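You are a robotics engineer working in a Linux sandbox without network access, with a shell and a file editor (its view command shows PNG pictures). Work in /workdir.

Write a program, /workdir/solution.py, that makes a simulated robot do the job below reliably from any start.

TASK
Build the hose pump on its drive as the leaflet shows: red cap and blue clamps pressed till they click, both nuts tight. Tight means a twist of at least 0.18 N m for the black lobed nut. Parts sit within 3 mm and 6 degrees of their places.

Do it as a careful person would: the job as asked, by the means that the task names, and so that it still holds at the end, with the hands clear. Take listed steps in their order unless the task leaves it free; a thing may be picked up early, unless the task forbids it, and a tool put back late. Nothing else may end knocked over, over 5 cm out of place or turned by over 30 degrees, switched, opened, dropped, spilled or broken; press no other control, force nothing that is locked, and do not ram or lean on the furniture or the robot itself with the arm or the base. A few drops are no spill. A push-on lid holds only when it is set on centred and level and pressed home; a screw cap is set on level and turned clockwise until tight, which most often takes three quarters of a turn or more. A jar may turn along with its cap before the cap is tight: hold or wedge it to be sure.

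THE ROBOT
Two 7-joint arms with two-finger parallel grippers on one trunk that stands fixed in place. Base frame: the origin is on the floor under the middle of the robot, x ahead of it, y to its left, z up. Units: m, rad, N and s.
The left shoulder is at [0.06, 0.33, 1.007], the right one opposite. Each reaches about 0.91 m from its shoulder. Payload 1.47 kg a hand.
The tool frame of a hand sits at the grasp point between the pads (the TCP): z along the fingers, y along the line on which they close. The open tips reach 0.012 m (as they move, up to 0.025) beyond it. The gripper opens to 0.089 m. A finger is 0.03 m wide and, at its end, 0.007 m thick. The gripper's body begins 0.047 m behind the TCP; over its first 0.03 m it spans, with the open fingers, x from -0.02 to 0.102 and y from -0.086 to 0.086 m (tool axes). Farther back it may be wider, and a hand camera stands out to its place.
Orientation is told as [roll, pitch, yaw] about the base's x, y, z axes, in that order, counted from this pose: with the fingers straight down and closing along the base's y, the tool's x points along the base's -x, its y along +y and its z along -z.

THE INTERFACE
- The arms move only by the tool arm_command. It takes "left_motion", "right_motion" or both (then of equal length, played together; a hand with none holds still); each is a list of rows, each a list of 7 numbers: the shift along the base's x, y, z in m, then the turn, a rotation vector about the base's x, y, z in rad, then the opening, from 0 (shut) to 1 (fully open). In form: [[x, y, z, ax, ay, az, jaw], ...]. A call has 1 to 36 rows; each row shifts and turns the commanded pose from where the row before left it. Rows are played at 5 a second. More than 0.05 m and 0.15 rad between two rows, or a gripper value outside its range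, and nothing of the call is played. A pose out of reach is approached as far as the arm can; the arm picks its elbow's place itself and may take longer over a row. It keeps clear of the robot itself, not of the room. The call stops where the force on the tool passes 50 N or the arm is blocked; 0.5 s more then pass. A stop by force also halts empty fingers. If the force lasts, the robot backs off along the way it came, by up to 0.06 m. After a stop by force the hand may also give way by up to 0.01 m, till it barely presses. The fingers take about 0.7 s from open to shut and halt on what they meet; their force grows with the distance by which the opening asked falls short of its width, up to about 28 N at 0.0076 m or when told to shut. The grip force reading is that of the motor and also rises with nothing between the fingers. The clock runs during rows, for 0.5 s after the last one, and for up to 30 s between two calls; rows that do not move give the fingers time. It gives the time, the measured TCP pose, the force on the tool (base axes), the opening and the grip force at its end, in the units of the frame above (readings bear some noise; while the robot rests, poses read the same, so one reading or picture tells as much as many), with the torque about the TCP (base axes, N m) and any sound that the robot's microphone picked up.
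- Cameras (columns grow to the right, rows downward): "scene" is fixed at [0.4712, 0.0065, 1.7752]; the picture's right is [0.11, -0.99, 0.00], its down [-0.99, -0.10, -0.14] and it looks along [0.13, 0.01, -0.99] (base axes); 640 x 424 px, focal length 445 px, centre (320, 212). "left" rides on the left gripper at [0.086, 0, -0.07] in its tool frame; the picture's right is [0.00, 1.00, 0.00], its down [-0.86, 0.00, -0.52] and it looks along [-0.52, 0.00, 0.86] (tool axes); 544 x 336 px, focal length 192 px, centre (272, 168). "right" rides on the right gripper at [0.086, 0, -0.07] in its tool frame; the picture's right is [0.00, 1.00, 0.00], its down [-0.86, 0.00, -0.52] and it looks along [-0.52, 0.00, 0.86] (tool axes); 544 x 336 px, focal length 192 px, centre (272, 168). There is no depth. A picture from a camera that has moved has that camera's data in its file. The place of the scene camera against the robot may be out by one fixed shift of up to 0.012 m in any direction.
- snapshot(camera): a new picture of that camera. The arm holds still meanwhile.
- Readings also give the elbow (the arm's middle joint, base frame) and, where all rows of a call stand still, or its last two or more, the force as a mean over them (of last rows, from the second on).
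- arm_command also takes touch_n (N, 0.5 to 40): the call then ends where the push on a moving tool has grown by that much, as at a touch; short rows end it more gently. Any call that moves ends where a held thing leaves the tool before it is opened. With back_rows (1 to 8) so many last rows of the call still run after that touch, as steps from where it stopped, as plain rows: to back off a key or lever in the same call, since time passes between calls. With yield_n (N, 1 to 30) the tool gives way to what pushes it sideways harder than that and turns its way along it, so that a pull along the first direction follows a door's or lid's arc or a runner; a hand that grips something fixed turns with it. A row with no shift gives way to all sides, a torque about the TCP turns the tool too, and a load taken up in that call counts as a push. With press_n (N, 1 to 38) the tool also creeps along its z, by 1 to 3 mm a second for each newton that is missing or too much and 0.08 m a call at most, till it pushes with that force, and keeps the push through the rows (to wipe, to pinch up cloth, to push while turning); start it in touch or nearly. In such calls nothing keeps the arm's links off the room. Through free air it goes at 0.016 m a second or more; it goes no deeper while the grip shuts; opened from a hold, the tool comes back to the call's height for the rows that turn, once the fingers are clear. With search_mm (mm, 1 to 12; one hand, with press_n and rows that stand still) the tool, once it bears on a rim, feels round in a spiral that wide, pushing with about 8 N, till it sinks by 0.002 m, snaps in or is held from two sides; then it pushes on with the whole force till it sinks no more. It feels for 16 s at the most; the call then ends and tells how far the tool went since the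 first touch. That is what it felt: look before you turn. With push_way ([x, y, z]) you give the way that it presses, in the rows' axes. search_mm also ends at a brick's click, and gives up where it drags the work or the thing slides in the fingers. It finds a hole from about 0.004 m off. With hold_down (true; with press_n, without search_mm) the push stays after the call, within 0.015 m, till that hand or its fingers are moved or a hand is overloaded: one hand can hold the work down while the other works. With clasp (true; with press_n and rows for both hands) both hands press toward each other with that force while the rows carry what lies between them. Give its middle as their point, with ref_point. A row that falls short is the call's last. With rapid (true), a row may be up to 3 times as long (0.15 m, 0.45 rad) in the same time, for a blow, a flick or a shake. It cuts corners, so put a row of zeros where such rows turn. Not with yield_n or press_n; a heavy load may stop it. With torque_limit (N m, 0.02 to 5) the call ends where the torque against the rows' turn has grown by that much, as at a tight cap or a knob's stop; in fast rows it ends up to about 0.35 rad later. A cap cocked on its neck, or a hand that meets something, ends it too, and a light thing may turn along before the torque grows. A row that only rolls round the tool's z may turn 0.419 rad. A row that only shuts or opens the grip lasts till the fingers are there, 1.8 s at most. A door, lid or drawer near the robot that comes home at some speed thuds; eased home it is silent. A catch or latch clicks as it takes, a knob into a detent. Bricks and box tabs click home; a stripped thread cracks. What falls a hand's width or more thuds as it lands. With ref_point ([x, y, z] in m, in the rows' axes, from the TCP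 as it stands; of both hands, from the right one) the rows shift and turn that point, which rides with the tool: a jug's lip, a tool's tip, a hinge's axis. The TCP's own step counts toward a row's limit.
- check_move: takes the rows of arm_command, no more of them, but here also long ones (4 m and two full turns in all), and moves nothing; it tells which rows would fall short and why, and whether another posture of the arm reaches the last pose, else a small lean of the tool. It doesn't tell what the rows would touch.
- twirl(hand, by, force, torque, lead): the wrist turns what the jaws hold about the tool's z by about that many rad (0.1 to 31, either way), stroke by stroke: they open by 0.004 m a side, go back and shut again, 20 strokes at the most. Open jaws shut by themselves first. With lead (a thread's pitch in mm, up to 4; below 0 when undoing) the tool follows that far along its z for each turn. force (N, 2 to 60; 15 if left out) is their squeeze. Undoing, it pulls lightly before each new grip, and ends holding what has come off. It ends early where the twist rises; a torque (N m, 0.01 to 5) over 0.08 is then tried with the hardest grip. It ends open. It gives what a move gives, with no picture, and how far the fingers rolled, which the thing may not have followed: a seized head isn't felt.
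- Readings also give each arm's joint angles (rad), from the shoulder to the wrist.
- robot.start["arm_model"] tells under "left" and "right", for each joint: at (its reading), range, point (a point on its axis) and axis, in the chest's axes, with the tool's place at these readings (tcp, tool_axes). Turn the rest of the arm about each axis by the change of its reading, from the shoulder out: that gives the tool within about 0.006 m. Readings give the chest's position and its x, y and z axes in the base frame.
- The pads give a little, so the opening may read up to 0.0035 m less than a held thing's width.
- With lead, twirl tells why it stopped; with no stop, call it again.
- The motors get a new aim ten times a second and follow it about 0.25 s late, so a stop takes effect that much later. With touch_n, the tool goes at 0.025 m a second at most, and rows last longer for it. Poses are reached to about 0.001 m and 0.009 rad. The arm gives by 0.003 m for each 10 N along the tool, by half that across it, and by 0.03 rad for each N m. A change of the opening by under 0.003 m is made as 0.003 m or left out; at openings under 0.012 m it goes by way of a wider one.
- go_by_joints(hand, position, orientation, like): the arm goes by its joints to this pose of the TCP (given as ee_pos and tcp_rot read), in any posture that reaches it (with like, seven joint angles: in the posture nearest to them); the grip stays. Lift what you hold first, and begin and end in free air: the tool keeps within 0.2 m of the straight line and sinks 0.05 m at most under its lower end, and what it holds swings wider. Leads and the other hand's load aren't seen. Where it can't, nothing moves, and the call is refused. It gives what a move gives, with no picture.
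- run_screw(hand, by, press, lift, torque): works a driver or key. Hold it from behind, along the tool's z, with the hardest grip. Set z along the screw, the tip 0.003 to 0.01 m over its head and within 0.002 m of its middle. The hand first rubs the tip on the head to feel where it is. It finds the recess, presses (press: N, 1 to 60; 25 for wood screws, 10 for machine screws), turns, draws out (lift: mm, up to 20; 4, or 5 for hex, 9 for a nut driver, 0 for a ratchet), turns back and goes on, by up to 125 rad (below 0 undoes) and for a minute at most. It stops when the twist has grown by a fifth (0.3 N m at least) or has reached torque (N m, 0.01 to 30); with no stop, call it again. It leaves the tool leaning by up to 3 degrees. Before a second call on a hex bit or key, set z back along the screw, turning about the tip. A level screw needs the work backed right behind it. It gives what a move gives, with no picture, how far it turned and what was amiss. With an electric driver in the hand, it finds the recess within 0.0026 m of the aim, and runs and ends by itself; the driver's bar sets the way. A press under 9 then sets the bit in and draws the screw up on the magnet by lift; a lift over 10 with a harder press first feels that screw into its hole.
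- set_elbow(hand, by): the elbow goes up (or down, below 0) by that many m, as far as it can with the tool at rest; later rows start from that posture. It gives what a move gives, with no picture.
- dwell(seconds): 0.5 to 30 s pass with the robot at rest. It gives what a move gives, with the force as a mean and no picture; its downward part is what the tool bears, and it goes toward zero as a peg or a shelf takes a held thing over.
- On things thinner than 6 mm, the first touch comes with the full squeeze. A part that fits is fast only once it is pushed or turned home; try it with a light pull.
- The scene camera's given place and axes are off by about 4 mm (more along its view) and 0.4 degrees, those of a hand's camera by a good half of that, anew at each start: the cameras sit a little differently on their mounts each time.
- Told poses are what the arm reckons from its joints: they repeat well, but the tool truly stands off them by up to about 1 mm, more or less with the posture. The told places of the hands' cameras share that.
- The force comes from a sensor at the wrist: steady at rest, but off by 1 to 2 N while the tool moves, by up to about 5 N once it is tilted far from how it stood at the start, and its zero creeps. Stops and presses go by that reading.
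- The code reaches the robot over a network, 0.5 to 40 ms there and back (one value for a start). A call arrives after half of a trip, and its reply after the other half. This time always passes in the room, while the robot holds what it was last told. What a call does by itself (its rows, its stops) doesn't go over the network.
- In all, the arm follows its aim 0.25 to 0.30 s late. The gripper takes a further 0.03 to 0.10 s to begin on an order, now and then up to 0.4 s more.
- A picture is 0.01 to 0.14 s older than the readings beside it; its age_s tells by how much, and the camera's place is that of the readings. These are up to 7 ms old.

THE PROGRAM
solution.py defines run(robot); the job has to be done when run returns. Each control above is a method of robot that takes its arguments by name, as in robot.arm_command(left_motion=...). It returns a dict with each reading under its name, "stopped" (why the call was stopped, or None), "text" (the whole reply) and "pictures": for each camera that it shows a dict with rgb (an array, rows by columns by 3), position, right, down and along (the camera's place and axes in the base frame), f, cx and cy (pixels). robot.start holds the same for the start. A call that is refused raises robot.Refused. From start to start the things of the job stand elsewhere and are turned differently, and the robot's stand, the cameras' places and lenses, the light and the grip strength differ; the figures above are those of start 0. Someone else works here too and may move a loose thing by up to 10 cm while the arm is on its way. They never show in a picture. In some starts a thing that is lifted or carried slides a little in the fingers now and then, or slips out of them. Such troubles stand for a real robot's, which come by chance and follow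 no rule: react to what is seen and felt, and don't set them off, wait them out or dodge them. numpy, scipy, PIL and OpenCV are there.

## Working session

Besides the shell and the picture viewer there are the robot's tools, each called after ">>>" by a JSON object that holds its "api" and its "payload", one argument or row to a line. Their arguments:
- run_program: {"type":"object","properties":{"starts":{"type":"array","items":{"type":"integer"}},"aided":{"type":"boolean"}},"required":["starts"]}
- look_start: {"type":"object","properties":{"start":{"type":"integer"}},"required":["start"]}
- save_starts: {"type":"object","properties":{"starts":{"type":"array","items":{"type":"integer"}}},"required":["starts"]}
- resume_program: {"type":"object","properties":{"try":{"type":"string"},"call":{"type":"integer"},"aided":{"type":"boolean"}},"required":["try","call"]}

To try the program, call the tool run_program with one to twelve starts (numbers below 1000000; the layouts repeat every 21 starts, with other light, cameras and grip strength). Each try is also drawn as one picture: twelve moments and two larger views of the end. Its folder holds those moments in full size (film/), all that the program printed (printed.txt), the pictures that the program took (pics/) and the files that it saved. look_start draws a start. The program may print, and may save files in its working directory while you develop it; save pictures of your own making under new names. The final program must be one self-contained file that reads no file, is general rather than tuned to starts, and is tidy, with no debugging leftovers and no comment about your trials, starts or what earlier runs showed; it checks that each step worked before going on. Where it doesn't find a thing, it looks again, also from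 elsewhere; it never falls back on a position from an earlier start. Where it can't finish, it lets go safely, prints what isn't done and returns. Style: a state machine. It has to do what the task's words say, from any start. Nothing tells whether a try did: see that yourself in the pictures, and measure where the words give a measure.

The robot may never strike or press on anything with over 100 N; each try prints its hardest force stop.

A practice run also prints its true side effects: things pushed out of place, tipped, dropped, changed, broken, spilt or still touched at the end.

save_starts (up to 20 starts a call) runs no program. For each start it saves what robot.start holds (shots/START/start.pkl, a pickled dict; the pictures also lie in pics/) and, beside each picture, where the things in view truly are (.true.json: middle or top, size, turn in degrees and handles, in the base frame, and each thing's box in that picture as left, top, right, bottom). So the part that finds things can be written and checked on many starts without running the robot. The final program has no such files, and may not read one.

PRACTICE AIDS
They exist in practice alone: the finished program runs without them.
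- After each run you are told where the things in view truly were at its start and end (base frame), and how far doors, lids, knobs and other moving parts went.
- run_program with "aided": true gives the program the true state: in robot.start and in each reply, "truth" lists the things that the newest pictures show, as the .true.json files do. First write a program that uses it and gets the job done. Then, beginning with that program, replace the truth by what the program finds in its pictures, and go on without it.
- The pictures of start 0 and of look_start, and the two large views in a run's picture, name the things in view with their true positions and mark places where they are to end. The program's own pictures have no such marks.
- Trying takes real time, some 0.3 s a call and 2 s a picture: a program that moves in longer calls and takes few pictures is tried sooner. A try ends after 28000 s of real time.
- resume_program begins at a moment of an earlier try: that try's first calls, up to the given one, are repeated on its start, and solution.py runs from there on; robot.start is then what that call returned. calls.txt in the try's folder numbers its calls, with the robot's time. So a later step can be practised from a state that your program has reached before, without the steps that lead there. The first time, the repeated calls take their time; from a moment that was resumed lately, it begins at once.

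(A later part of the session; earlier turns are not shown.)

```bash
cd /workdir; cat src/g_plan.py
```

```text
# ---------------------------------------------------------------- the leaflet's steps, and how to grip for them

class Step:
    """One part and its seat, on the drive or on the rotor.

    entry: how far over its seat the part first meets what guides it.
    turns: in how many ways, turned about the upright, it fits there.
    """

    def __init__(self, kind, xy, z, entry, turns, on_rotor=False):
        self.kind, self.entry, self.on_rotor = kind, entry * MM, on_rotor
        lie = Y_UP @ Pose(t=(0, 16.5 * MM, -6 * MM)) if kind is CLAMP else Pose()
        self.seats = [Pose.level(*np.multiply(xy, MM), z * MM, k * FULL / turns) @ lie for k in range(turns)]


STEPS = [Step(ROTOR, (0, 0), DECK + 2, 52.5, 4),
         *(Step(ROLLER, xy, 5, 28, 24, on_rotor=True) for xy in PINS),
         Step(PLATE, (0, 0), 26, 27, 4, on_rotor=True),
         Step(CAP, (0, 0), 103, 9.5, 24),
         *(Step(CLAMP, xy, DECK, 9, 2) for xy in SOCKETS),
         Step(TRACK, (0, 0), DECK, 51.5, 1),
         Step(COVER, (0, 0), DECK + 36, 15.5, 1),
         *(Step(NUT, xy, DECK + 41, 10.5, 24) for xy in STUDS)]
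PUMP = np.vstack([DRIVE.hull] + [(STEPS[0].seats[0] if step.on_rotor else Pose())(step.seats[0](step.kind.hull))
                                 for step in STEPS])
GAP_TO_TAKE, GAP_TO_LEAVE = 16 * MM, 5 * MM
HOVER = 0.05
TILTS, STEEP_TILTS = [0, 10, 20, 30, 38, 45], [60, 52]
RINGS = [(0.38, 0.68), (0.68, 0.78), (0.78, 1.2)]


def first(options):
    return next(filter(None, options), None)


def best_first(rated_options):
    return [option for _, option in sorted(rated_options, key=lambda pair: -pair[0])]


def gap_to(corners, thing):
    """How far a thing lies from the patch of bench that these points span."""
    patch = cv2.convexHull(np.float32(corners[:, :2]))
    return -cv2.pointPolygonTest(patch, tuple(map(float, thing.middle[:2])), True) - thing.kind.radius


class Grip:
    """A way for one arm to hold a thing.

    tool: the tool's pose for it.
    held, seen: the thing's pose in the tool's frame, and how that appears to the hand's camera.
    """

    def __init__(self, arm, thing, pinch, facing, tilt):
        self.arm, self.kind, self.pinch, self.width = arm, thing.kind, pinch, pinch.width
        self.facing, self.tilt = facing, tilt
        centre = thing.pose(pinch.centre)
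        corner = math.copysign(15 * MM, -tilt)
        ahead = corner * max(0.0, 1 - abs(tilt) / (45 * DEG))
        if tilt > 50 * DEG and not thing.upright:
            ahead = 2 * MM if thing.up[2] < -0.9 else -4 * MM
        floor = thing.hull[:, 2].min() + (thing.kind.tips if thing.upright else 1.5 * MM)
        tool = tool_pose(at_height((centre + ahead * heading(facing))[:2], floor), facing, tilt)
        self.tool = tool @ Pose(t=(-corner, 0, -tip_reach(pinch.width)))
        self.held = self.seen = self.tool.inverse() @ thing.pose

    def renewed(self, thing):
        """The same grip on the thing as it is now known to lie."""
        across = bearing(thing.pose.R @ self.pinch.axis)
        return Grip(self.arm, thing, self.pinch, self.facing + wrap(across + QUARTER - self.facing, HALF), self.tilt)

    def resembles(self, other):
        return (other.arm is self.arm and length(self.tool.t - other.tool.t) < 0.03
                and length(self.tool.turn_to(other.tool)) < 12 * DEG)

    def shut_on(self, thing, tool):
        """Notes where the thing lies in the hand once the fingers have pushed it to their middle."""
        held = tool.inverse() @ thing.pose
        centre, across = held(self.pinch.centre), held.R @ self.pinch.axis
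        if self.pinch.flat:
            held = held.turned(np.cross(across, Y) * np.sign(across[1]), centre)
        self.held = held.shifted(-Y * centre[1])

    def in_hand(self, tool):
        return Thing(self.kind, tool @ self.held)

    def tool_at(self, pose):
        """The tool's pose when the held thing has this pose."""
        return pose @ self.held.inverse()


class Plan:
    """To take a thing with a grip and bring it to a pose: on the bench, or as the seat of a step."""

    def __init__(self, thing, grip, goal, seat=None):
        self.thing, self.grip, self.goal, self.seat = thing, grip, goal, seat


class Bench:
    """What is known to stand where, and what the arms can do about it."""

    def __init__(self, left, right):
        self.left, self.arms = left, (left, right)
        self.front = self.leaflet = self.drive = None
        self.loose, self.built, self.doubted, self.failed_grips, self.upset = [], {}, [], [], set()

    @contextmanager
    def attempt(self, grip):
        """Counts the grip as failed, unless what is done with it runs to its end."""
        self.failed_grips.append(grip)
        yield
        self.failed_grips.pop()

    def on_drive(self, step, pose):
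        """A pose of a step's part, which is kept relative to what carries it, in the drive's frame."""
        return self.built[STEPS[0]] @ pose if step.on_rotor else pose

    def riders(self):
        return [(step.kind, self.on_drive(step, pose)) for step, pose in self.built.items()]

    def assembly(self):
        return [self.drive] + [Thing(kind, self.drive.pose @ pose) for kind, pose in self.riders()]

    def things(self, without=None):
        things = [self.leaflet, *(self.assembly() if self.drive else ()), *self.loose]
        return [thing for thing in things if thing is not None and thing is not without]

    def solids(self, without=None):
        return [thing.solid for thing in self.things(without)]

    def points(self, without=None):
        return np.vstack([np.zeros((0, 3))] + [thing.hull for thing in self.things(without)])

    def seat(self, step, index=0):
        return self.drive.pose @ self.on_drive(step, step.seats[index])

    def square_rotor(self):
        """The rotor's pose on the drive in the middle of its play on the shaft."""
        return min(STEPS[0].seats, key=lambda seat: length(seat.turn_to(self.built[STEPS[0]])))

    def missing(self, *kinds):
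        return sum(kind.count for kind in kinds) - sum(thing.kind in kinds for thing in self.things())

    def find_setting(self, view):
        self.front, self.leaflet = find_front(view) or self.front, find_leaflet(view) or self.leaflet

    def follow_drive(self, view, distance):
        """Whether the view shows the drive, where it was or up to some distance from there."""
        low, high = WORK_LOW, WORK_HIGH
        if self.drive:
            pose, support = fit([view], *self.drive.solid, slack(10, 10, 1, 0, 0, 4), self.solids(without=self.drive),
                                (10, 6, 4, 3, 2, 1.5, 1))
            if support > 0.4:
                self.drive.pose = Pose.level(*pose.t[:2], BENCH_Z, pose.yaw)
                return True
            low, high = np.maximum(low, pose.t[:2] - distance), np.minimum(high, pose.t[:2] + distance)
        found = find_things(view, DRIVE, low, high, [self.leaflet] if self.leaflet else [],
                            [(kind.prisms, pose) for kind, pose in self.riders()])
        if found:
            self.drive = self.drive or found[0]
            self.drive.pose = found[0].pose
        return bool(found)

    def observe(self, view, low, high, doubted=()):
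        """Brings up to date what lies loose between two corners of the bench."""
        free = slack(6, 6, 0, 0, 0, 10)
        for thing in list(self.loose):
            others, xy = self.solids(without=thing), thing.middle[:2]
            if (low < xy).all() and (xy < high).all() and view.colour(thing, others)[1] > 0.8:
                seen = Thing(thing.kind, *fit([view], *thing.solid, free, others, (5, 3, 2, 1.5, 1, 1)))
                if seen.score * (0.7 + view.colour(seen, others)[0]) > SEEN:
                    thing.pose = seen.pose
                elif view.colour(thing, others)[0] < 0.5 or thing.kind is PLATE:
                    self.forget(thing)
        for kind in PARTS:
            if self.missing(kind):
                found = [thing for thing in find_things(view, kind, low, high, self.things(), upset=kind in self.upset)
                         if all(length(thing.middle - spot) > 0.02 for spot in doubted)]
                self.loose += found[:self.missing(kind)]

    def may_have_fallen(self, kind):
        """From now on, things of this kind are looked for in every way in which they can come to rest."""
        if kind.falls:
            self.upset.add(kind)

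    def forget(self, thing):
        """Takes a thing off the list; if it did not rest as such things come, the search allows for that."""
        self.loose.remove(thing)
        if thing.pose.lean > 0.5:
            self.may_have_fallen(thing.kind)

    def doubt(self, kind):
        """Forgets the loose things of a kind, so that they are looked for anew and from elsewhere."""
        self.may_have_fallen(kind)
        self.doubted += [thing.middle for thing in self.loose if thing.kind is kind]
        self.loose = [thing for thing in self.loose if thing.kind is not kind]

    def check_pose(self, views, thing):
        """Sees just where a thing is, which way up it lies if it may have fallen over, and then how it is turned."""
        kind, others = thing.kind, self.solids(without=thing)

        def settle(guesses, spreads):
            kept = best_fit(views, kind, [thing.pose], lambda _: others)
            tries = [kept] + [best_fit(views, kind, [guess], lambda _: others, spreads) for guess in guesses]
            thing.pose = max(tries, key=lambda tried: evidence(views, tried, others) + (tried is kept)).pose

        shifted = [thing.pose.shifted(6 * MM * heading(k * QUARTER)) for k in range(4)]
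        settle(shifted + (lies_at(kind, thing.middle[:2]) if kind in self.upset else []), (10, 7, 5, 3, 2, 1.5, 1))
        settle(guesses_at(kind, thing.pose), (2, 1.5, 1))

    def ease(self, arm, tool, opening, points, need, rise=HOVER):
        """How comfortable a pose is for an arm, in mm of room less penalties; None if it will not do."""
        if not (arm.reaches(tool) and arm.reaches(tool.shifted(UP * rise)) and arm.spare_height(tool, opening) > 0):
            return None
        room = arm.room(tool, opening, points)
        if room < need:
            return None
        span, _, roll, _, _ = arm.posture(tool)
        return min(room, 15 * MM) / MM - 0.4 * roll ** 2 - max(0, span - 0.62) / (4 * MM)

    def rated_grips(self, thing, arms, tilts, points, need):
        """The grips with which the thing can be taken where it lies, each with how comfortable it is."""
        pinches = [pinch for pinch in thing.kind.pinches if abs(thing.pose.R[2] @ pinch.axis) < 0.12]
        for tilt, arm, pinch, side in product(tilts, arms, pinches, (-1, 1)):
            grip = Grip(arm, thing, pinch, bearing(thing.pose.R @ pinch.axis) + side * QUARTER, tilt * DEG)
            opening, failures = pinch.width + GAP_TO_TAKE, sum(map(grip.resembles, self.failed_grips))
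            ease = self.ease(arm, grip.tool, opening, points, need)
            if ease is not None and failures < 2 and arm.room(grip.tool, opening, thing.hull) > 1 * MM:
                yield ease - 0.12 * abs(tilt) - 20 * failures, grip

    def grips(self, thing, arms, tilts, points=None):
        """The grips with which the thing can be taken among the others, the most comfortable first."""
        points = self.points(without=thing) if points is None else points
        return best_first(self.rated_grips(thing, arms, tilts, points, 4 * MM))

    def hemmed_in(self, thing, drive, need):
        """Whether the pump, once it is built at this pose, would keep both hands from the thing."""
        return not any(self.rated_grips(thing, self.arms, TILTS, drive(PUMP), need))

    def building(self, thing, step):
        """A plan that takes the thing straight to its seat, if the left arm can do that."""
        points = self.points(without=thing)
        for grip in self.grips(thing, [self.left], [0]) if thing.upright else ():
            options = []
            for index in range(len(step.seats)):
                tool = grip.tool_at(self.seat(step, index))
                ease = self.ease(self.left, tool, grip.width + GAP_TO_LEAVE, points, 0.8 * MM, step.entry + 0.01)
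                if ease is not None:
                    options.append((ease, index))
            if options:
                index = max(options)[1]
                return Plan(thing, grip, self.seat(step, index), index)
        return None

    def spots(self, thing, arm, reach, ring, taken):
        """Places for the thing within this arm's reach and a ring round the left shoulder, the roomiest first."""
        xy = Chart((0.3, -0.35), (0.85, 0.6), 0.01).xy.reshape(-1, 2)
        far, radius = length(xy - self.left.shoulder[:2]), thing.kind.radius
        room, inland = taken.query(xy)[0], self.front.inverse()(at_height(xy, 0.0))[:, 0]
        usable = ((np.minimum(room, inland) > 0.65 * radius + 0.015) & (far > ring[0]) & (far < ring[1])
                  & (length(xy - arm.shoulder[:2]) < reach))
        worth = np.minimum(room - radius, 1.5 * (inland - radius)).clip(max=0.07) - 0.03 * length(xy - thing.middle[:2])
        for _ in range(8):
            if not usable.any():
                return
            best = xy[usable][worth[usable].argmax()]
            usable &= length(xy - best) > 0.04
            yield best

    def placings(self, thing, grip, ring, stand_up=False, keep_free=()):
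        """Plans that set the thing down with this grip, as it lay or up to a quarter turn nearer to upright."""
        points, arm, swing = self.points(without=thing), grip.arm, min(thing.lean, QUARTER) * stand_up
        tilt = grip.tilt - swing
        if stand_up and grip.in_hand(tool_pose(grip.tool.t, 0, tilt)).lean > thing.lean - swing + 20 * DEG:
            return
        taken = cKDTree(np.vstack([points, *self.doubted, *keep_free])[:, :2])
        for xy in self.spots(thing, arm, 0.7 + 0.2 * max(tilt, 0), ring, taken):
            options = []
            for facing in np.arange(0, FULL, 30 * DEG):
                goal = thing.kind.resting(tool_pose(grip.tool.t, facing, tilt).R @ grip.held.R, xy)
                goal = goal.shifted(UP * max(0, 0.5 * MM - arm.spare_height(grip.tool_at(goal), grip.width)))
                ease = self.ease(arm, grip.tool_at(goal), grip.width + GAP_TO_TAKE, points, 8 * MM)
                hull = goal(thing.kind.hull)
                gap = min(taken.query(hull[:, :2])[0].min(), self.front.inverse()(hull)[:, 0].min())
                if ease is not None and gap > 0.014:
                    options.append((ease, Plan(thing, grip, goal)))
            yield from best_first(options)

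    def moves(self, thing, stand_up=False, keep_free=()):
        """Plans that take the thing to another place on the bench."""
        tried, tilts = Counter(), STEEP_TILTS if stand_up else TILTS + STEEP_TILTS
        for ring, grip in product(RINGS, self.grips(thing, self.arms, tilts)):
            tried[ring, grip.arm, grip.tilt] += 1
            if tried[ring, grip.arm, grip.tilt] < 4:
                yield from self.placings(thing, grip, ring, stand_up, keep_free)

    def route(self, thing, step, depth):
        """The first of so many moves, after which the thing can be built in, or is no longer upside down."""
        if depth == 0:
            return self.building(thing, step)
        stand_up = depth == 1 and not thing.upright
        for plan in islice(self.moves(thing, stand_up), 60):
            pose, thing.pose = thing.pose, plan.goal
            follows = (stand_up and not thing.upright) or self.route(thing, step, depth - 1)
            thing.pose = pose
            if follows:
                return plan
        return None

    def plan_for(self, step):
        """What to do next for this step."""
        if not self.within_reach(self.drive.pose, 0.69):
            return self.sliding()
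        hemmed = [thing for thing in self.loose if not self.built and self.hemmed_in(thing, self.drive.pose, 6 * MM)]
        things = sorted((thing for thing in self.loose if thing.kind is step.kind),
                        key=lambda thing: (not thing.upright, length(thing.middle - self.left.shoulder)))
        return first(chain((first(self.moves(thing)) or self.freeing(thing) for thing in hemmed),
                           (self.route(thing, step, depth) for depth in range(3) for thing in things),
                           map(self.freeing, things)))

    def freeing(self, thing):
        """A plan that moves what keeps the hands from a thing: a part beside it, or the drive while it is bare."""
        fixed = np.vstack([other.hull for other in self.things() if other not in self.loose])
        for grip in self.grips(thing, self.arms, TILTS, fixed)[:10]:
            in_way = [other for other in self.loose if other is not thing
                      and grip.arm.room(grip.tool, grip.width + GAP_TO_TAKE, other.hull) < 4 * MM]
            plan = self.clearing(in_way, [np.linspace(grip.tool.t, grip.tool(-0.15 * UP), 6)])
            if plan:
                return plan
        if not self.built and self.hemmed_in(thing, self.drive.pose, 6 * MM):
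            return self.sliding(away_from=thing)
        return None

    def clearing(self, things, keep_free):
        """A plan that moves one of these things away, if all of them can be moved."""
        plans = [first(self.moves(thing, keep_free=keep_free)) for thing in things]
        return plans[0] if plans and all(plans) else None

    def within_reach(self, drive, limit):
        """Whether the left arm, fingers down, gets over the studs, the sockets and the track's legs."""
        spots = drive(at_height(np.array(STUDS + SOCKETS + [(49, -30), (-49, -30)]) * MM, 0.0))
        return length((spots - self.left.shoulder)[:, :2]).max() < limit

    def sliding(self, away_from=None):
        """A plan that slides the drive within reach and off a thing with the least ado, or first clears its way."""
        drive, options = self.drive.pose, []
        corners = drive(at_height(DRIVE.prisms[0].loops[0], 0.0))
        gaps = {thing: gap_to(corners, thing) for thing in self.loose}
        for xy in Chart((-0.24, -0.16), (0.01, 0.17), 0.01).xy.reshape(-1, 2):
            shift = at_height(xy, 0.0)
            if not self.within_reach(drive.shifted(shift), 0.675):
                continue
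            if self.front.inverse()(corners + shift)[:, 0].min() < 0.015:
                continue
            lane = np.vstack([corners, corners + shift])
            in_way = [thing for thing, gap in gaps.items() if gap_to(lane, thing) < min(gap - 1 * MM, 0.015)]
            options.append((-length(shift) - 0.04 * len(in_way), (shift, in_way)))
        options = ((shift, in_way) for shift, in_way in best_first(options)
                   if not (away_from and self.hemmed_in(away_from, drive.shifted(shift), 8 * MM)))
        grip = first(self.grips(self.drive, [self.left], TILTS))
        plans = (self.clearing(in_way, [self.drive.hull + shift * share for share in (0.33, 0.67, 1)]) if in_way
                 else Plan(self.drive, grip, drive.shifted(shift)) for shift, in_way in islice(options, 40))
        return grip and first(plans)
```

```bash
cd /workdir; sed -n 1,330p src/h_job.py
```

```text
# ---------------------------------------------------------------- the job, as a state machine

HAND_MOUNT_FREE = slack(3, 3, 3, 0.4, 0.4, 0.4)
SCENE_MOUNT_FREE = slack(8, 8, 3, 0.1, 0.1, 0.3)
LOOKOUTS = [("left", -30), ("left", 0), ("right", 20), ("right", -5)]
MAX_TRIES = 30
STROKE = 0.05
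SEATED, NUT_STARTED = 2.5 * MM, 8 * MM
SLIDES = [(0, 0), (4, 0), (9, 0), (-4, 0), (0, 9), (0, -9)]
NUT_TURN = 38.0


class Job:
    """Each state is a method that returns the next state."""

    def __init__(self, robot):
        self.robot = robot
        self.left, self.right = Arm(robot, "left"), Arm(robot, "right")
        self.bench = Bench(self.left, self.right)
        self.scene, self.scene_mount = None, Pose()
        self.plan, self.surveyed, self.unfound, self.tries = None, False, 0, 0

    def run(self, state):
        while state:
            try:
                state = state()
            except (Setback, self.robot.Refused) as setback:
                print(f"Setback: {setback}.")
                self.tries += 1
                state = self.recover if self.tries < MAX_TRIES else self.give_up

    @property
    def step(self):
        return next((step for step in STEPS if step not in self.bench.built), None)

    @property
    def seat(self):
        return self.bench.seat(self.step, self.plan.seat)

    def take_turn(self, arm):
        (self.right if arm is self.left else self.left).park()
        return arm

    # measuring

    def look_round(self, arm, hover, opening, quarters):
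        """Pictures from a pose, with the hand rolled by quarter turns and last unrolled."""
        points = self.bench.points()

        def free(pose, angle):
            return (abs(arm.twist(pose) - angle) < MAX_TWIST
                    and all(arm.room(spun(pose, angle * k / 4), opening, points) > 6 * MM for k in range(1, 5)))

        for rise in np.arange(0, 0.1, 0.02):
            pose = arm.pulled_in(hover.shifted(UP * rise))
            angles = sorted((angle for angle in (-QUARTER, QUARTER, -HALF, HALF) if free(pose, angle)),
                            key=lambda angle: (abs(angle), abs(arm.twist(pose) - angle)))[:quarters]
            if angles:
                break
        angles = sorted(angles, key=abs)[::-1] + [0.0]
        arm.opening = opening
        if arm.load:
            arm.carry(spun(pose, angles[0]), points)
        elif pose.lean > 3.1:
            arm.travel(spun(pose, angles[0]))
        else:
            arm.travel(pose)
            arm.spin(angles[0])
        views = [arm.look()]
        for before, angle in zip(angles, angles[1:]):
            arm.spin(angle - before)
            views.append(arm.look())
        return views

    def refine(self, arm, views, thing):
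        """Fits a thing to several views. The first time, that also shows how the camera sits on this hand."""
        mount_free = FIXED if arm.calibrated or len(views) < 3 else HAND_MOUNT_FREE
        free = slack(4, 4, 2 if mount_free is FIXED else 0.3, 0, 0, 4)
        spreads = (2, 1.5, 1, 1, 1) if arm.calibrated else (8, 6, 4, 3, 2, 1.5, 1, 1, 1)
        others = self.bench.solids(without=thing)
        pose, thing.score = fit(views, *thing.solid, free, others, spreads, mount_free=mount_free)
        thing.pose = pose.shifted(UP * (thing.pose.t[2] - pose.t[2]))
        if mount_free is not FIXED and thing.score > SEEN:
            arm.mount, arm.calibrated = views[0].mount, True
        return thing.score > 0.3

    def locate_drive(self, views):
        """Measures the drive, and the rotor on it, from the left hand."""
        bench = self.bench
        if not (any(bench.follow_drive(view, 0.25) for view in views[::-1])
                and self.refine(self.left, views, bench.drive)):
            raise Setback("the drive is not where it was")
        if self.step and self.step.on_rotor:
            square = bench.square_rotor()
            guesses = [bench.drive.pose @ square.turned(UP * play * DEG) for play in (-5, 0, 5)]
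            rotor, _ = best_of(views, ROTOR.prisms + ROLLERS_ON_ROTOR[:len(bench.built) - 1], guesses,
                               slack(0.5, 0.5, 1.5, 0, 0, 5), [bench.drive.solid])
            rotor = bench.drive.pose.inverse() @ rotor
            bench.built[STEPS[0]] = Pose.level(*rotor.t[:2], square.t[2], rotor.yaw)

    def note_hold(self):
        """Sees how the part looks in the fingers while it still rests on the bench."""
        grip, arm = self.plan.grip, self.plan.grip.arm
        grip.seen, _ = fit([arm.own_view(arm.look())], grip.kind.prisms, grip.held, slack(1.5, 1, 1.5, 0.5, 1, 4))
        if grip.kind.large:
            up = arm.pose.R[2]
            grip.held = grip.seen.shifted(up * (up @ (grip.held.t - grip.seen.t)))

    def check_hold(self, view):
        """Sees whether the part has slid in the fingers. Only a large part shows well enough for finer changes."""
        grip, arm = self.plan.grip, self.plan.grip.arm
        views, prisms = [arm.own_view(view)], grip.kind.prisms
        guesses = [grip.seen.shifted(-arm.pose.R[2] * down * MM).turned(Y * pitch * DEG, np.zeros(3))
                   for down, pitch in SLIDES]
        slid, slid_support = best_of(views, prisms, guesses, slack(0.7, 0.5, 3, 0.5, 4, 3))
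        kept, support = fit(views, prisms, grip.seen, slack(0.7, 0.7, 0.7, 0.5, 1, 2))
        has_slid = slid_support > max(support + 0.15, SEEN)
        if has_slid or grip.kind.large:
            seen = slid if has_slid else kept
            grip.held, grip.seen = seen @ grip.seen.inverse() @ grip.held, seen

    def height(self):
        """How far the held part is over its seat."""
        return self.left.pose.t[2] - self.plan.grip.tool_at(self.seat).t[2]

    def seen_seated(self):
        """Whether a picture from between the open fingers shows the part in its seat."""
        kind, seat = self.step.kind, self.seat
        aside = at_height((self.plan.grip.in_hand(self.left.pose).pose.t - seat.t)[:2], 0.0)
        rises, yaws = np.arange(0, self.step.entry + 4 * MM, 4 * MM), (0, 20, 40) if kind is NUT else [0]
        guesses = [seat.shifted(shift + UP * rise).turned(UP * yaw * DEG)
                   for shift, rise, yaw in product((0, aside), rises, yaws)]
        pose, support = best_of([self.left.look()], kind.prisms, guesses, slack(0.7, 0.7, 3, 0.5, 0.5, 4),
                                self.bench.solids())
        return support > 0.22 and pose.t[2] - seat.t[2] < 4 * MM

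    # states: finding things

    def survey(self):
        """Clears the scene camera's view and looks for what the parts stand among."""
        bench = self.bench
        self.left.park()
        self.right.park()
        picture = self.robot.snapshot(camera="scene")["pictures"]["scene"]
        axes = Rotation.from_matrix(np.array([picture["right"], picture["down"], picture["along"]]).T).as_matrix()
        self.scene = View(picture, Pose(axes, picture["position"]), self.scene_mount)
        bench.find_setting(self.scene)
        if bench.follow_drive(self.scene, 1.0):
            return self.measure_drive
        self.scene = None
        return self.search

    def measure_drive(self):
        arm = self.take_turn(self.left)
        over = at_height(self.bench.drive.pose.t[:2], TRAVEL_Z + 0.03)
        hover = tool_pose(over, bearing(over - arm.shoulder))
        self.locate_drive(self.look_round(arm, hover, JAW, 1 if arm.calibrated else 3))
        return self.take_stock if self.scene else self.choose

    def take_stock(self):
        """Corrects the scene camera's place by the measured drive, and finds the parts in its picture."""
        bench, view, self.scene = self.bench, self.scene, None
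        _, support = fit([view], *bench.drive.solid, FIXED, bench.solids(without=bench.drive), (6, 4, 3, 2, 1.5, 1),
                         mount_free=SCENE_MOUNT_FREE)
        if support > SEEN:
            self.scene_mount = view.mount
        view.mount = self.scene_mount
        bench.find_setting(view)
        bench.observe(view, WORK_LOW, WORK_HIGH, bench.doubted)
        return self.search

    def search(self):
        """Looks for whatever is missing with the hands' cameras, from several places."""
        bench = self.bench
        for name, azimuth in LOOKOUTS:
            if bench.drive and not bench.missing(*PARTS):
                break
            arm = self.take_turn(getattr(self, name))
            spot = at_height((arm.shoulder + 0.6 * heading(azimuth * DEG))[:2], 0.96)
            for view in self.look_round(arm, tool_pose(spot, azimuth * DEG), JAW, 3):
                if bench.drive is None:
                    bench.follow_drive(view, 1.0)
                bench.observe(view, spot[:2] - 0.3, spot[:2] + 0.3)
        self.surveyed, self.unfound = True, bench.missing(*PARTS)
        if self.unfound:
            bench.doubted.clear()
        return self.choose

    # states: deciding

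    def choose(self):
        bench = self.bench
        self.tries += 1
        if self.tries > MAX_TRIES:
            return self.give_up
        if self.step is None:
            return self.finish
        if self.tries > MAX_TRIES // 4:
            bench.may_have_fallen(self.step.kind)
        if bench.drive is None or bench.front is None:
            raise Setback("the drive or the bench's edge is not to be seen")
        if not self.left.calibrated:
            return self.measure_drive
        if not self.surveyed or bench.missing(*PARTS) > self.unfound:
            return self.survey
        self.plan = bench.plan_for(self.step)
        if self.plan is None:
            self.tries += MAX_TRIES // 5
            bench.doubt(self.step.kind)
            raise Setback(f"no way is found to fetch the {self.step.kind.name}")
        return self.approach

    # states: taking and leaving

    def approach(self):
        """Looks at the thing from over it, and checks that the planned grip still fits."""
        plan, bench = self.plan, self.bench
        thing, grip, arm = plan.thing, plan.grip, self.take_turn(plan.grip.arm)
        opening, expected = grip.width + GAP_TO_TAKE, Thing(thing.kind, thing.pose)
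        with bench.attempt(grip):
            views = self.look_round(arm, grip.tool.shifted(UP * HOVER), opening, 1 if arm.calibrated else 2)
        if thing is bench.drive:
            self.locate_drive(views)
        else:
            nearby = expected.middle[:2] - 0.14, expected.middle[:2] + 0.14
            bench.observe(views[-1], *nearby)
            if thing in bench.loose:
                bench.check_pose(views, thing)
                if not self.refine(arm, views, thing):
                    bench.forget(thing)
                    bench.observe(views[-1], *nearby)
            if thing not in bench.loose:
                bench.doubted.append(expected.middle)
                return self.choose
        if length(thing.middle - expected.middle) > 0.015 or thing.up @ expected.up < 0.9:
            return self.choose
        plan.grip = grip = grip.renewed(thing)
        points = bench.points(without=thing)
        room = min(arm.room(grip.tool.shifted(UP * rise), opening, points) for rise in np.arange(0, HOVER, 5 * MM))
        if room < 2 * MM or not arm.reaches(grip.tool, strain=1):
            bench.failed_grips.append(grip)
            return self.choose
        return self.grasp

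    def grasp(self):
        thing, grip, arm = self.plan.thing, self.plan.grip, self.plan.grip.arm
        with self.bench.attempt(grip):
            arm.move(arm.pulled_in(grip.tool.shifted(UP * HOVER)), grip.tool.shifted(UP * (HOVER - 0.01)), step=0.02)
            arm.raise_elbow()
            if arm.lower([(arm.pose.t[2] - grip.tool.t[2], 4 * MM)], touch=6):
                raise Setback(f"the fingers met something at the {thing.kind.name}")
            arm.set_jaws(0)
            if abs(arm.width - grip.width) > 3 * MM:
                arm.release(GAP_TO_TAKE)
                raise Setback(f"the fingers missed the {thing.kind.name}")
        grip.shut_on(thing, arm.pose)
        if thing is self.bench.drive:
            return self.drag
        arm.load = grip
        self.bench.loose.remove(thing)
        self.note_hold()
        return self.set_down if self.plan.seat is None else self.align

    def drag(self):
        """Slides the drive by its shaft, no farther in one stroke than the shaft stays between the pads."""
        arm, drive = self.left, self.bench.drive
        shift = at_height((self.plan.goal.t - drive.pose.t)[:2], 0.0)
        stroke = unit(shift) * min(length(shift) + 0.012, STROKE)
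        try:
            arm.move(arm.pose.shifted(stroke), step=5 * MM)
        finally:
            arm.release(GAP_TO_TAKE)
        drive.pose = drive.pose.shifted(0.7 * stroke)
        arm.move(arm.pose.shifted(UP * 0.06), step=0.02)
        return self.measure_drive

    def set_down(self):
        bench, plan = self.bench, self.plan
        thing, grip, arm, goal = plan.thing, plan.grip, plan.grip.arm, plan.goal
        arm.carry(grip.tool_at(goal).shifted(UP * CARRY_HEIGHT), bench.points())
        self.check_hold(arm.look())
        arm.move(grip.tool_at(goal).shifted(UP * CARRY_HEIGHT), step=0.01)
        arm.lower([(arm.pose.t[2] - grip.tool_at(goal).t[2] - 8 * MM, 4 * MM), (12 * MM, 1 * MM)], touch=3)
        if arm.pose.t[2] - grip.tool_at(goal).t[2] > 9 * MM:
            bench.doubted.append(goal.t)
            raise Setback(f"something lies where the {thing.kind.name} was to go")
        thing.pose = thing.kind.resting(goal.R, grip.in_hand(arm.pose).middle[:2])
        bench.loose.append(thing)
        arm.release(GAP_TO_TAKE)
        arm.move(arm.pose.shifted(UP * HOVER), step=0.02)
        return self.choose

    # states: building

    def align(self):
        """Brings the part over its seat, measuring both on the way down."""
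        bench, arm, grip, step = self.bench, self.left, self.plan.grip, self.step
        top = max(thing.hull[:, 2].max() for thing in bench.assembly())
        rise = top + 8 * MM - Thing(step.kind, self.seat).hull[:, 2].min()
        views = self.look_round(arm, grip.tool_at(self.seat).shifted(UP * rise), 0, 1)
        self.locate_drive(views)
        self.check_hold(views[-1])
        if not arm.reaches(grip.tool_at(self.seat), strain=1):
            raise Setback(f"the seat of the {step.kind.name} is out of reach")
        for _ in range(2):
            over = grip.tool_at(self.seat).shifted(UP * (step.entry + 5 * MM))
            arm.move(Pose(over.R, at_height(over.t[:2], arm.pose.t[2])), over, step=0.015)
            views.append(arm.look())
            self.locate_drive(views)
            self.check_hold(views[-1])
        arm.move(grip.tool_at(self.seat).shifted(UP * (step.entry + 4 * MM)))
        return self.insert

    def insert(self):
        """Lowers the part till it touches; where that is too early, feels round for the way in."""
        arm, step = self.left, self.step
        arm.clicked = False
        legs = [(self.height() - step.entry + 4 * MM, 1 * MM), (step.entry - 7 * MM, 3 * MM), (6 * MM, 1 * MM)]
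        arm.lower(legs, touch=5)
        if self.height() > (NUT_STARTED if step.kind is NUT else SEATED):
            arm.feel_in()
        if step.kind is NUT:
            return self.start_nut
        if self.height() > SEATED:
            arm.lower([(self.height() + 2 * MM, 2 * MM)], touch=8)
        if self.height() > 2 * SEATED:
            return self.withdraw
        if step.kind is PLATE:
            self.bench.built[STEPS[0]] = self.bench.square_rotor()
            arm.spin(wrap(arm.pose.yaw - self.plan.grip.tool_at(self.seat).yaw))
```

```bash
cd /workdir; sed -n 330,800p src/h_job.py
```

```text
            arm.spin(wrap(arm.pose.yaw - self.plan.grip.tool_at(self.seat).yaw))
        arm.release(GAP_TO_LEAVE)
        if step.kind in (CAP, CLAMP):
            return self.press
        if self.seen_seated():
            return self.leave
        arm.take_again(self.plan.grip)
        return self.withdraw

    def withdraw(self):
        """Lifts a part that did not go in; it is set down and taken anew."""
        self.left.move(self.left.pose.shifted(UP * (self.step.entry + 0.015 - self.height())), step=GENTLE)
        raise Setback(f"the {self.step.kind.name} did not go into its seat")

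    def press(self):
        """Makes a part click home, or takes it again."""
        arm, grip = self.left, self.plan.grip
        left_at = arm.pose
        if arm.clicked or arm.press_home(Thing(self.step.kind, self.seat), grip.tool_at(self.seat).R):
            return self.leave
        arm.move(Pose(left_at.R, at_height(left_at.t[:2], arm.pose.t[2] + 0.012)), step=GENTLE)
        arm.set_jaws(grip.width + GAP_TO_LEAVE)
        arm.lower([(arm.pose.t[2] - left_at.t[2], 3 * MM)], touch=6)
        arm.take_again(grip)
        return self.withdraw

    def start_nut(self):
        """Turns the nut onto the thread. The fingers stay shut till a light pull shows that it has caught."""
        arm = self.left
        for _ in range(3):
            arm.spin(0.6)
            if arm.held_fast():
                return self.tighten
            arm.spin(-0.6)
            arm.lower([(self.height() - 4 * MM, 1 * MM)], touch=5)
            arm.feel_in()
        return self.withdraw

    def tighten(self):
        """Runs the nut down its stud till the twist rises; asks for less twist if the pads slip on it."""
        arm, rolled, torque = self.left, 0.0, 0.26
        arm.load = None
        for _ in range(7):
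            turned, stopped = arm.twirl(max(NUT_TURN + 6 - rolled, 5), torque)
            rolled += turned
            if arm.width < self.plan.grip.width / 2:
                raise Setback("the nut is no longer between the fingers")
            if stopped:
                if "torque asked" in stopped and (abs(rolled - NUT_TURN) < 4 or self.seen_seated()):
                    return self.leave
                break
            if rolled > NUT_TURN + 5:
                torque = max(torque - 0.03, 0.2)
        return self.unscrew

    def unscrew(self):
        """Takes off a nut that did not come tight on the cover."""
        arm, grip = self.left, self.plan.grip
        for _ in range(4):
            arm.twirl(-31, 0.4)
            if arm.width < grip.width + 3 * MM:
                arm.take_again(grip)
                return self.withdraw
        return self.give_up

    def leave(self):
        bench, arm, step = self.bench, self.left, self.step
        bench.built[step] = step.seats[self.plan.seat]
        bench.failed_grips.clear()
        self.tries = 0
        arm.move(arm.pose.shifted(UP * 0.06), step=GENTLE)
        return self.press_again if arm.popped and step.kind in (CAP, CLAMP, TRACK) else self.choose

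    def press_again(self):
        """Something was heard to come unclipped: presses the clipped parts again, and sees that they are there."""
        bench, arm = self.bench, self.left
        arm.popped = False
        for step in [step for step in bench.built if step.kind in (CAP, CLAMP)]:
            part = Thing(step.kind, bench.drive.pose @ bench.built[step])
            clicked = arm.press_home(part, arm.pose.R)
            arm.move(arm.overhead(arm.pose).shifted(UP * 0.01), step=GENTLE)
            if clicked:
                break
            colour, share = arm.look().colour(part)
            if share > 0.2 and colour < 0.3:
                del bench.built[step]
                bench.may_have_fallen(step.kind)
        return self.choose

    # states: troubles and the end

    def recover(self):
        """Gets the hands clear, sets down what they hold, and looks at everything again."""
        self.surveyed = False
        if self.plan:
            self.bench.may_have_fallen(self.plan.thing.kind)
        for arm in (self.left, self.right):
            if not arm.parked:
                arm.move(arm.overhead(arm.pose), step=0.02)
            if arm.load:
                self.plan = first(first(self.bench.placings(self.plan.thing, arm.load, ring)) for ring in RINGS)
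                if self.plan is None:
                    raise Setback("there is no room to set the part down")
                return self.set_down
        return self.survey

    def give_up(self):
        with suppress(Setback, self.robot.Refused):
            if self.recover() == self.set_down:
                self.set_down()
        with suppress(Setback, self.robot.Refused):
            self.finish()
        print("Not done:", ", ".join(step.kind.name for step in STEPS if step not in self.bench.built))

    def finish(self):
        self.left.park()
        self.right.park()


def run(robot):
    job = Job(robot)
    job.run(job.survey)
```

```bash
cd /workdir; cat src/b_shapes.py src/c_models.py
```

```text
# ---------------------------------------------------------------- shapes (outlines in mm)

def arc(x, y, radius, first, last, count):
    angles = np.radians(np.linspace(first, last, count))
    return np.stack([x + radius * np.cos(angles), y + radius * np.sin(angles)], 1)


def circle(radius, x=0.0, y=0.0):
    return arc(x, y, radius, 0, 360, 49)[:-1]


def box(width, depth, x=0.0, y=0.0):
    return np.array([[-1, -1], [1, -1], [1, 1], [-1, 1]]) * [width / 2, depth / 2] + [x, y]


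def mirrored(half):
    return np.vstack([half, np.array(half)[::-1] * [-1, 1]])


def along_outline(loop, spacing):
    """Evenly spaced points on a closed outline, and its direction at each."""
    sides = np.roll(loop, -1, 0) - loop
    lengths = length(sides)
    ends = np.cumsum(lengths)
    count = max(12, round(ends[-1] / spacing))
    at = (np.arange(count) + 0.5) * ends[-1] / count
    side = np.searchsorted(ends, at)
    ways = sides[side] / lengths[side, None]
    return loop[side] + ways * (at - ends[side] + lengths[side])[:, None], ways


def outward(ways):
    return ways[..., ::-1] * [1, -1]


class Prism:
    """An anticlockwise outline, with holes, drawn out from z0 to z1."""
    CELL = 0.25 * MM
    SKIN = 0.4 * MM

    def __init__(self, outline, z0, z1, holes=(), foot=True):
        self.loops = [np.array(outline, float) * MM] + [np.array(hole, float)[::-1] * MM for hole in holes]
        self.z0, self.z1, self.foot = z0 * MM, z1 * MM, foot
        self.low = np.append(self.loops[0].min(0), self.z0)
        self.high = np.append(self.loops[0].max(0), self.z1)

    @cached_property
    def core(self):
        """Raster of the section, less a skin so that grazing rays pass."""
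        width, height = np.ceil((self.high - self.low)[:2] / self.CELL).astype(int) + 1
        raster = np.zeros((height, width), np.uint8)
        cv2.fillPoly(raster, [np.round((loop - self.low[:2]) / self.CELL).astype(np.int32) for loop in self.loops], 1)
        return cv2.erode(raster, np.ones((5, 5), np.uint8), borderValue=0) > 0

    @cached_property
    def marrow(self):
        """Some hundred points within the prism, close under its top."""
        step = max(1, round(math.sqrt(self.core.sum() / 150)))
        cells = np.argwhere(self.core[step // 2::step, step // 2::step])[:, ::-1] * step + step // 2
        return at_height(self.low[:2] + cells * self.CELL, self.z1 - self.SKIN)

    @cached_property
    def hull(self):
        """Points spread over the prism's walls and top."""
        spacing = max(5 * MM, (self.high - self.low).max() / 20)
        xy = along_outline(self.loops[0], spacing)[0]
        heights = np.linspace(self.z0, self.z1, 2 + int((self.z1 - self.z0) / (1.5 * spacing)))
        return np.vstack([at_height(xy, z) for z in heights] + [self.marrow[::4]])

    def blocks(self, points, eye):
        """Which of the lines from the points to the eye pass through the prism."""
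        way = eye - points
        way = np.where(np.abs(way) < 1e-9, 1e-9, way)
        a, b = (self.low + self.SKIN - points) / way, (self.high - self.SKIN - points) / way
        enter = np.maximum(np.minimum(a, b).max(1), 0)
        leave = np.minimum(np.maximum(a, b).min(1), 1)
        hit = enter < leave
        if hit.any():
            steps = enter[hit, None] + (leave - enter)[hit, None] * np.linspace(0, 1, 20)
            xy = points[hit, None, :2] + steps[..., None] * way[hit, None, :2]
            cell = np.round((xy - self.low[:2]) / self.CELL).astype(int)
            hit[hit] = self.core[cell[..., 1], cell[..., 0]].any(1)
        return hit

    def edges(self, eye, pixel):
        """Points, directions and weights of the edges that face the eye, a few pixels apart."""
        near, far = (self.z1, self.z0) if 2 * eye[2] > self.z0 + self.z1 else (self.z0, self.z1)
        height, spacing = self.z1 - self.z0, 2.5 * pixel
        for loop in self.loops:
            xy, ways = along_outline(loop, spacing)
            wall = (unit(eye - at_height(xy, near))[:, :2] * outward(ways)).sum(1) * height / pixel
            thin = (wall > 0) & (wall < 3)
            yield (at_height(xy, np.where(thin, (near + far) / 2, near)), at_height(ways, 0.0),
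                   np.where(thin & (wall > 1), 0.25, 1.0))
            if self.foot:
                yield at_height(xy[wall >= 3], far), at_height(ways[wall >= 3], 0.0), np.full((wall >= 3).sum(), 0.4)
            sides = unit(np.roll(loop, -1, 0) - loop)
            seen = ((eye[:2] - loop) * outward(sides)).sum(1) > 0
            sharp = (sides * np.roll(sides, 1, 0)).sum(1) < 0.7
            for corner in loop[(seen != np.roll(seen, 1)) | (sharp & seen)]:
                count = int(height * length(unit(eye - at_height(corner, near))[:2]) / spacing)
                z = self.z0 + (np.arange(count) + 0.5) / max(count, 1) * height
                yield at_height(np.tile(corner, (count, 1)), z), np.tile(UP, (count, 1)), np.full(count, 0.7)


# ---------------------------------------------------------------- the things of the job (sizes in mm)

class Pinch:
    """Two opposite faces of a part: their distance, the line across them and the point between them."""

    def __init__(self, width, axis, centre, flat=True):
        self.width, self.axis, self.centre, self.flat = width * MM, np.array(axis), np.array(centre) * MM, flat


def all_round(width, step, first=0, z=0):
    return [Pinch(width, heading(angle * DEG), (0, 0, z), flat=False) for angle in np.arange(first, 180, step)]


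class Kind:
    """A sort of thing.

    prisms: its solid, the main face first.
    tint: its range of each of a view's tints.
    period: the turn about its z after which it looks the same, 0 if it is round.
    pinches, tips: where it can be gripped, and how high over its underside the fingertips then stay.
    up: which of its axes points up once it is built in.
    falls: the turns from its first pose into the others in which it can come to rest.
    """

    def __init__(self, name, count, prisms, tint, period, pinches=(), tips=0, up=UP, falls=()):
        self.name, self.count, self.prisms, self.period = name, count, prisms, period
        self.tint = np.array(tint, np.float32).T
        self.pinches, self.tips, self.up, self.falls = pinches, tips * MM, up, falls

    @cached_property
    def hull(self):
        return np.vstack([prism.hull for prism in self.prisms])

    @cached_property
    def middle(self):
        return (self.hull.min(0) + self.hull.max(0)) / 2

    @cached_property
    def radius(self):
        return length((self.hull - self.middle)[:, :2]).max()

    @property
    def large(self):
        return self.radius > 30 * MM

    def resting(self, R, xy):
        """The pose in which it rests on the bench turned by R, with its middle over xy."""
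        return Pose(R, at_height(xy - (R @ self.middle)[:2], BENCH_Z - (self.hull @ R[2]).min()))


ANY = (-9, 9)
BLACK = [(-9, -0.38), (-0.03, 0.06), (-0.09, 0.04)]
ON_SIDE, ON_EDGE, OVERTURNED = turn(X * QUARTER), turn(Y * QUARTER), turn(X * HALF)
DECK = 58
STUDS = [(63.3, 0), (-63.3, 0)]
SOCKETS = [(30.1, -56.2), (-30.1, -56.2)]
PINS = arc(0, 0, 29.1, 45, 315, 4)

DRIVE = Kind("drive", 1,
             [Prism(box(159.4, 131.4, 0, -4), DECK - 5, DECK), Prism(box(154, 126, 0, -4), 0, DECK - 5, foot=False),
              Prism(circle(11.1), DECK, DECK + 1.5, foot=False), Prism(box(7.8, 7.8), DECK + 1.5, 83.8, foot=False),
              Prism(circle(3.4), 83.8, 112.5, foot=False)]
             + [Prism(circle(2.8, *xy), DECK, 109.5, foot=False) for xy in STUDS]
             + [Prism(box(32.8, 20.7, *xy), DECK, DECK + 8.4, [box(25.2, 13.1, *xy)]) for xy in SOCKETS],
             [(-0.2, 9), (-0.03, 0.04), (-0.09, 0.02)], FULL, all_round(8, 90), tips=DECK + 6)
ROTOR = Kind("rotor", 1,
             [Prism(circle(36.1), 0, 5), Prism(circle(8.8), 5, 26.2, [box(8.6, 8.6)])]
             + [Prism(circle(2.6, *xy), 5, 33.2, foot=False) for xy in PINS],
             BLACK, QUARTER, all_round(18, 90) + all_round(63.4, 90, first=45), tips=9)
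ROLLER = Kind("roller", 4, [Prism(circle(9.75), 0, 19.3, [circle(3.3)])],
              [ANY, (0.18, 0.7), (0.16, 9)], 0, all_round(19.7, 15, z=10), tips=5, falls=[ON_SIDE])
ROLLERS_ON_ROTOR = [Prism(circle(9.75, *xy), 5, 24.3, [circle(3.3, *xy)]) for xy in PINS]
PLATE = Kind("plate", 1,
             [Prism(circle(35.8), 0, 4, [circle(3.6, *xy) for xy in PINS]), Prism(circle(11), 4, 16, [circle(3.7)])],
             [(-0.28, 9), (-0.03, 0.05), (-0.08, 0.035)], QUARTER, all_round(22, 45), tips=6.5)
CAP = Kind("cap", 1, [Prism(circle(8.3), 0, 13), Prism(circle(3.8), 0, 0.1)],
           [ANY, (0.25, 9), (-0.05, 0.11)], 0, all_round(16.6, 15, z=7), tips=2.5, falls=[ON_SIDE, OVERTURNED])
CLAMP = Kind("clamp", 2,
             [Prism(mirrored([(11.9, -16.3), (11.9, 16.3), (6, 16.3), (3.7, 11.3), (4.3, 5.2), (3.1, 2.3), (1, 1.3)]),
                    0.2, 11.8)],
             [ANY, (-9, -0.1), (-9, -0.25)], FULL,
             [Pinch(24, X, (0, 0, 6)), Pinch(33, Y, (0, 0, 6)), Pinch(12, UP, (0, 0, 6))], tips=14, up=Y,
             falls=[ON_SIDE, ON_SIDE.T, ON_EDGE])
TRACK = Kind("track", 1,
             [Prism(np.vstack([mirrored(np.vstack([[(43.3, -40), (55.2, -40)], arc(63.4, 0, 10.7, -140, 140, 28),
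                                                   arc(0, 0, 55.1, 8, 88, 22)])), arc(0, 0, 43.3, 180, 0, 46)]),
                    0, 35.4, [circle(3.6, *xy) for xy in STUDS])],
             [(0, 9), (0, 0.1), (0.035, 0.16)], FULL,
             [Pinch(12, X, (49.2, -31.5, 0)), Pinch(12, X, (-49.2, -31.5, 0))]
             + [Pinch(14, heading(angle * DEG), 48 * heading(angle * DEG)) for angle in (40, 65, 90, 115, 140)],
             tips=20)
COVER = Kind("cover", 1,
             [Prism(mirrored(np.vstack([[(55.4, -39.7)], arc(63.3, 0, 11, -26, 45, 7), arc(0, 0, 55.1, 45, 88, 12)])),
                    0, 5, [circle(3.5, *xy) for xy in STUDS]),
              Prism(circle(17), 5, 28), Prism(box(70.4, 11.6, 0, -30.8), 5, 5.1)],
             [(-0.7, -0.12), (-0.18, -0.055), (-0.14, -0.01)], FULL, all_round(34.5, 15), tips=9)
NUT = Kind("nut", 2,
           [Prism(arc(0, 0, 11.8 + 0.8 * np.cos(np.arange(72) * 30 * DEG), 0, 355, 72), 5.5, 16.3, [circle(2.6)]),
            Prism(circle(7), 0, 5.5)],
           BLACK, 60 * DEG, all_round(26, 15, z=11), tips=4, falls=[ON_SIDE, OVERTURNED, turn(X * 47 * DEG)])
LEAFLET = Kind("leaflet", 1, [Prism([(0, 0), (200, 0), (138, 283)], -210, 210)],
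               [(-0.15, 9), (0, 0.25), (-0.05, 0.15)], FULL, up=Y)
BENCH = Kind("bench", 1, [], [(-0.6, 0.35), (-0.06, 0.06), (-0.06, 0.06)], 0)
PARTS = (COVER, TRACK, ROTOR, PLATE, CLAMP, ROLLER, CAP, NUT)
Y_UP = Pose(ON_SIDE)


class Thing:
    """One thing of some kind at a pose, and how well it was seen."""

    def __init__(self, kind, pose, score=1.0):
        self.kind, self.pose, self.score = kind, pose, score

    @property
    def middle(self):
        return self.pose(self.kind.middle)

    @property
    def hull(self):
        return self.pose(self.kind.hull)

    @property
    def face(self):
        """Points under its main face, or halfway through it where that does not lie on top."""
        prism = self.kind.prisms[0]
        return self.pose(prism.marrow - UP * (self.pose.lean > 0.5) * (prism.z1 - prism.z0) / 2)

    @property
    def solid(self):
        return self.kind.prisms, self.pose

    @property
    def up(self):
        return self.pose.R @ self.kind.up

    @property
    def lean(self):
        return math.acos(np.clip(self.up[2], -1, 1))

    @property
    def upright(self):
        return self.lean < 25 * DEG
```

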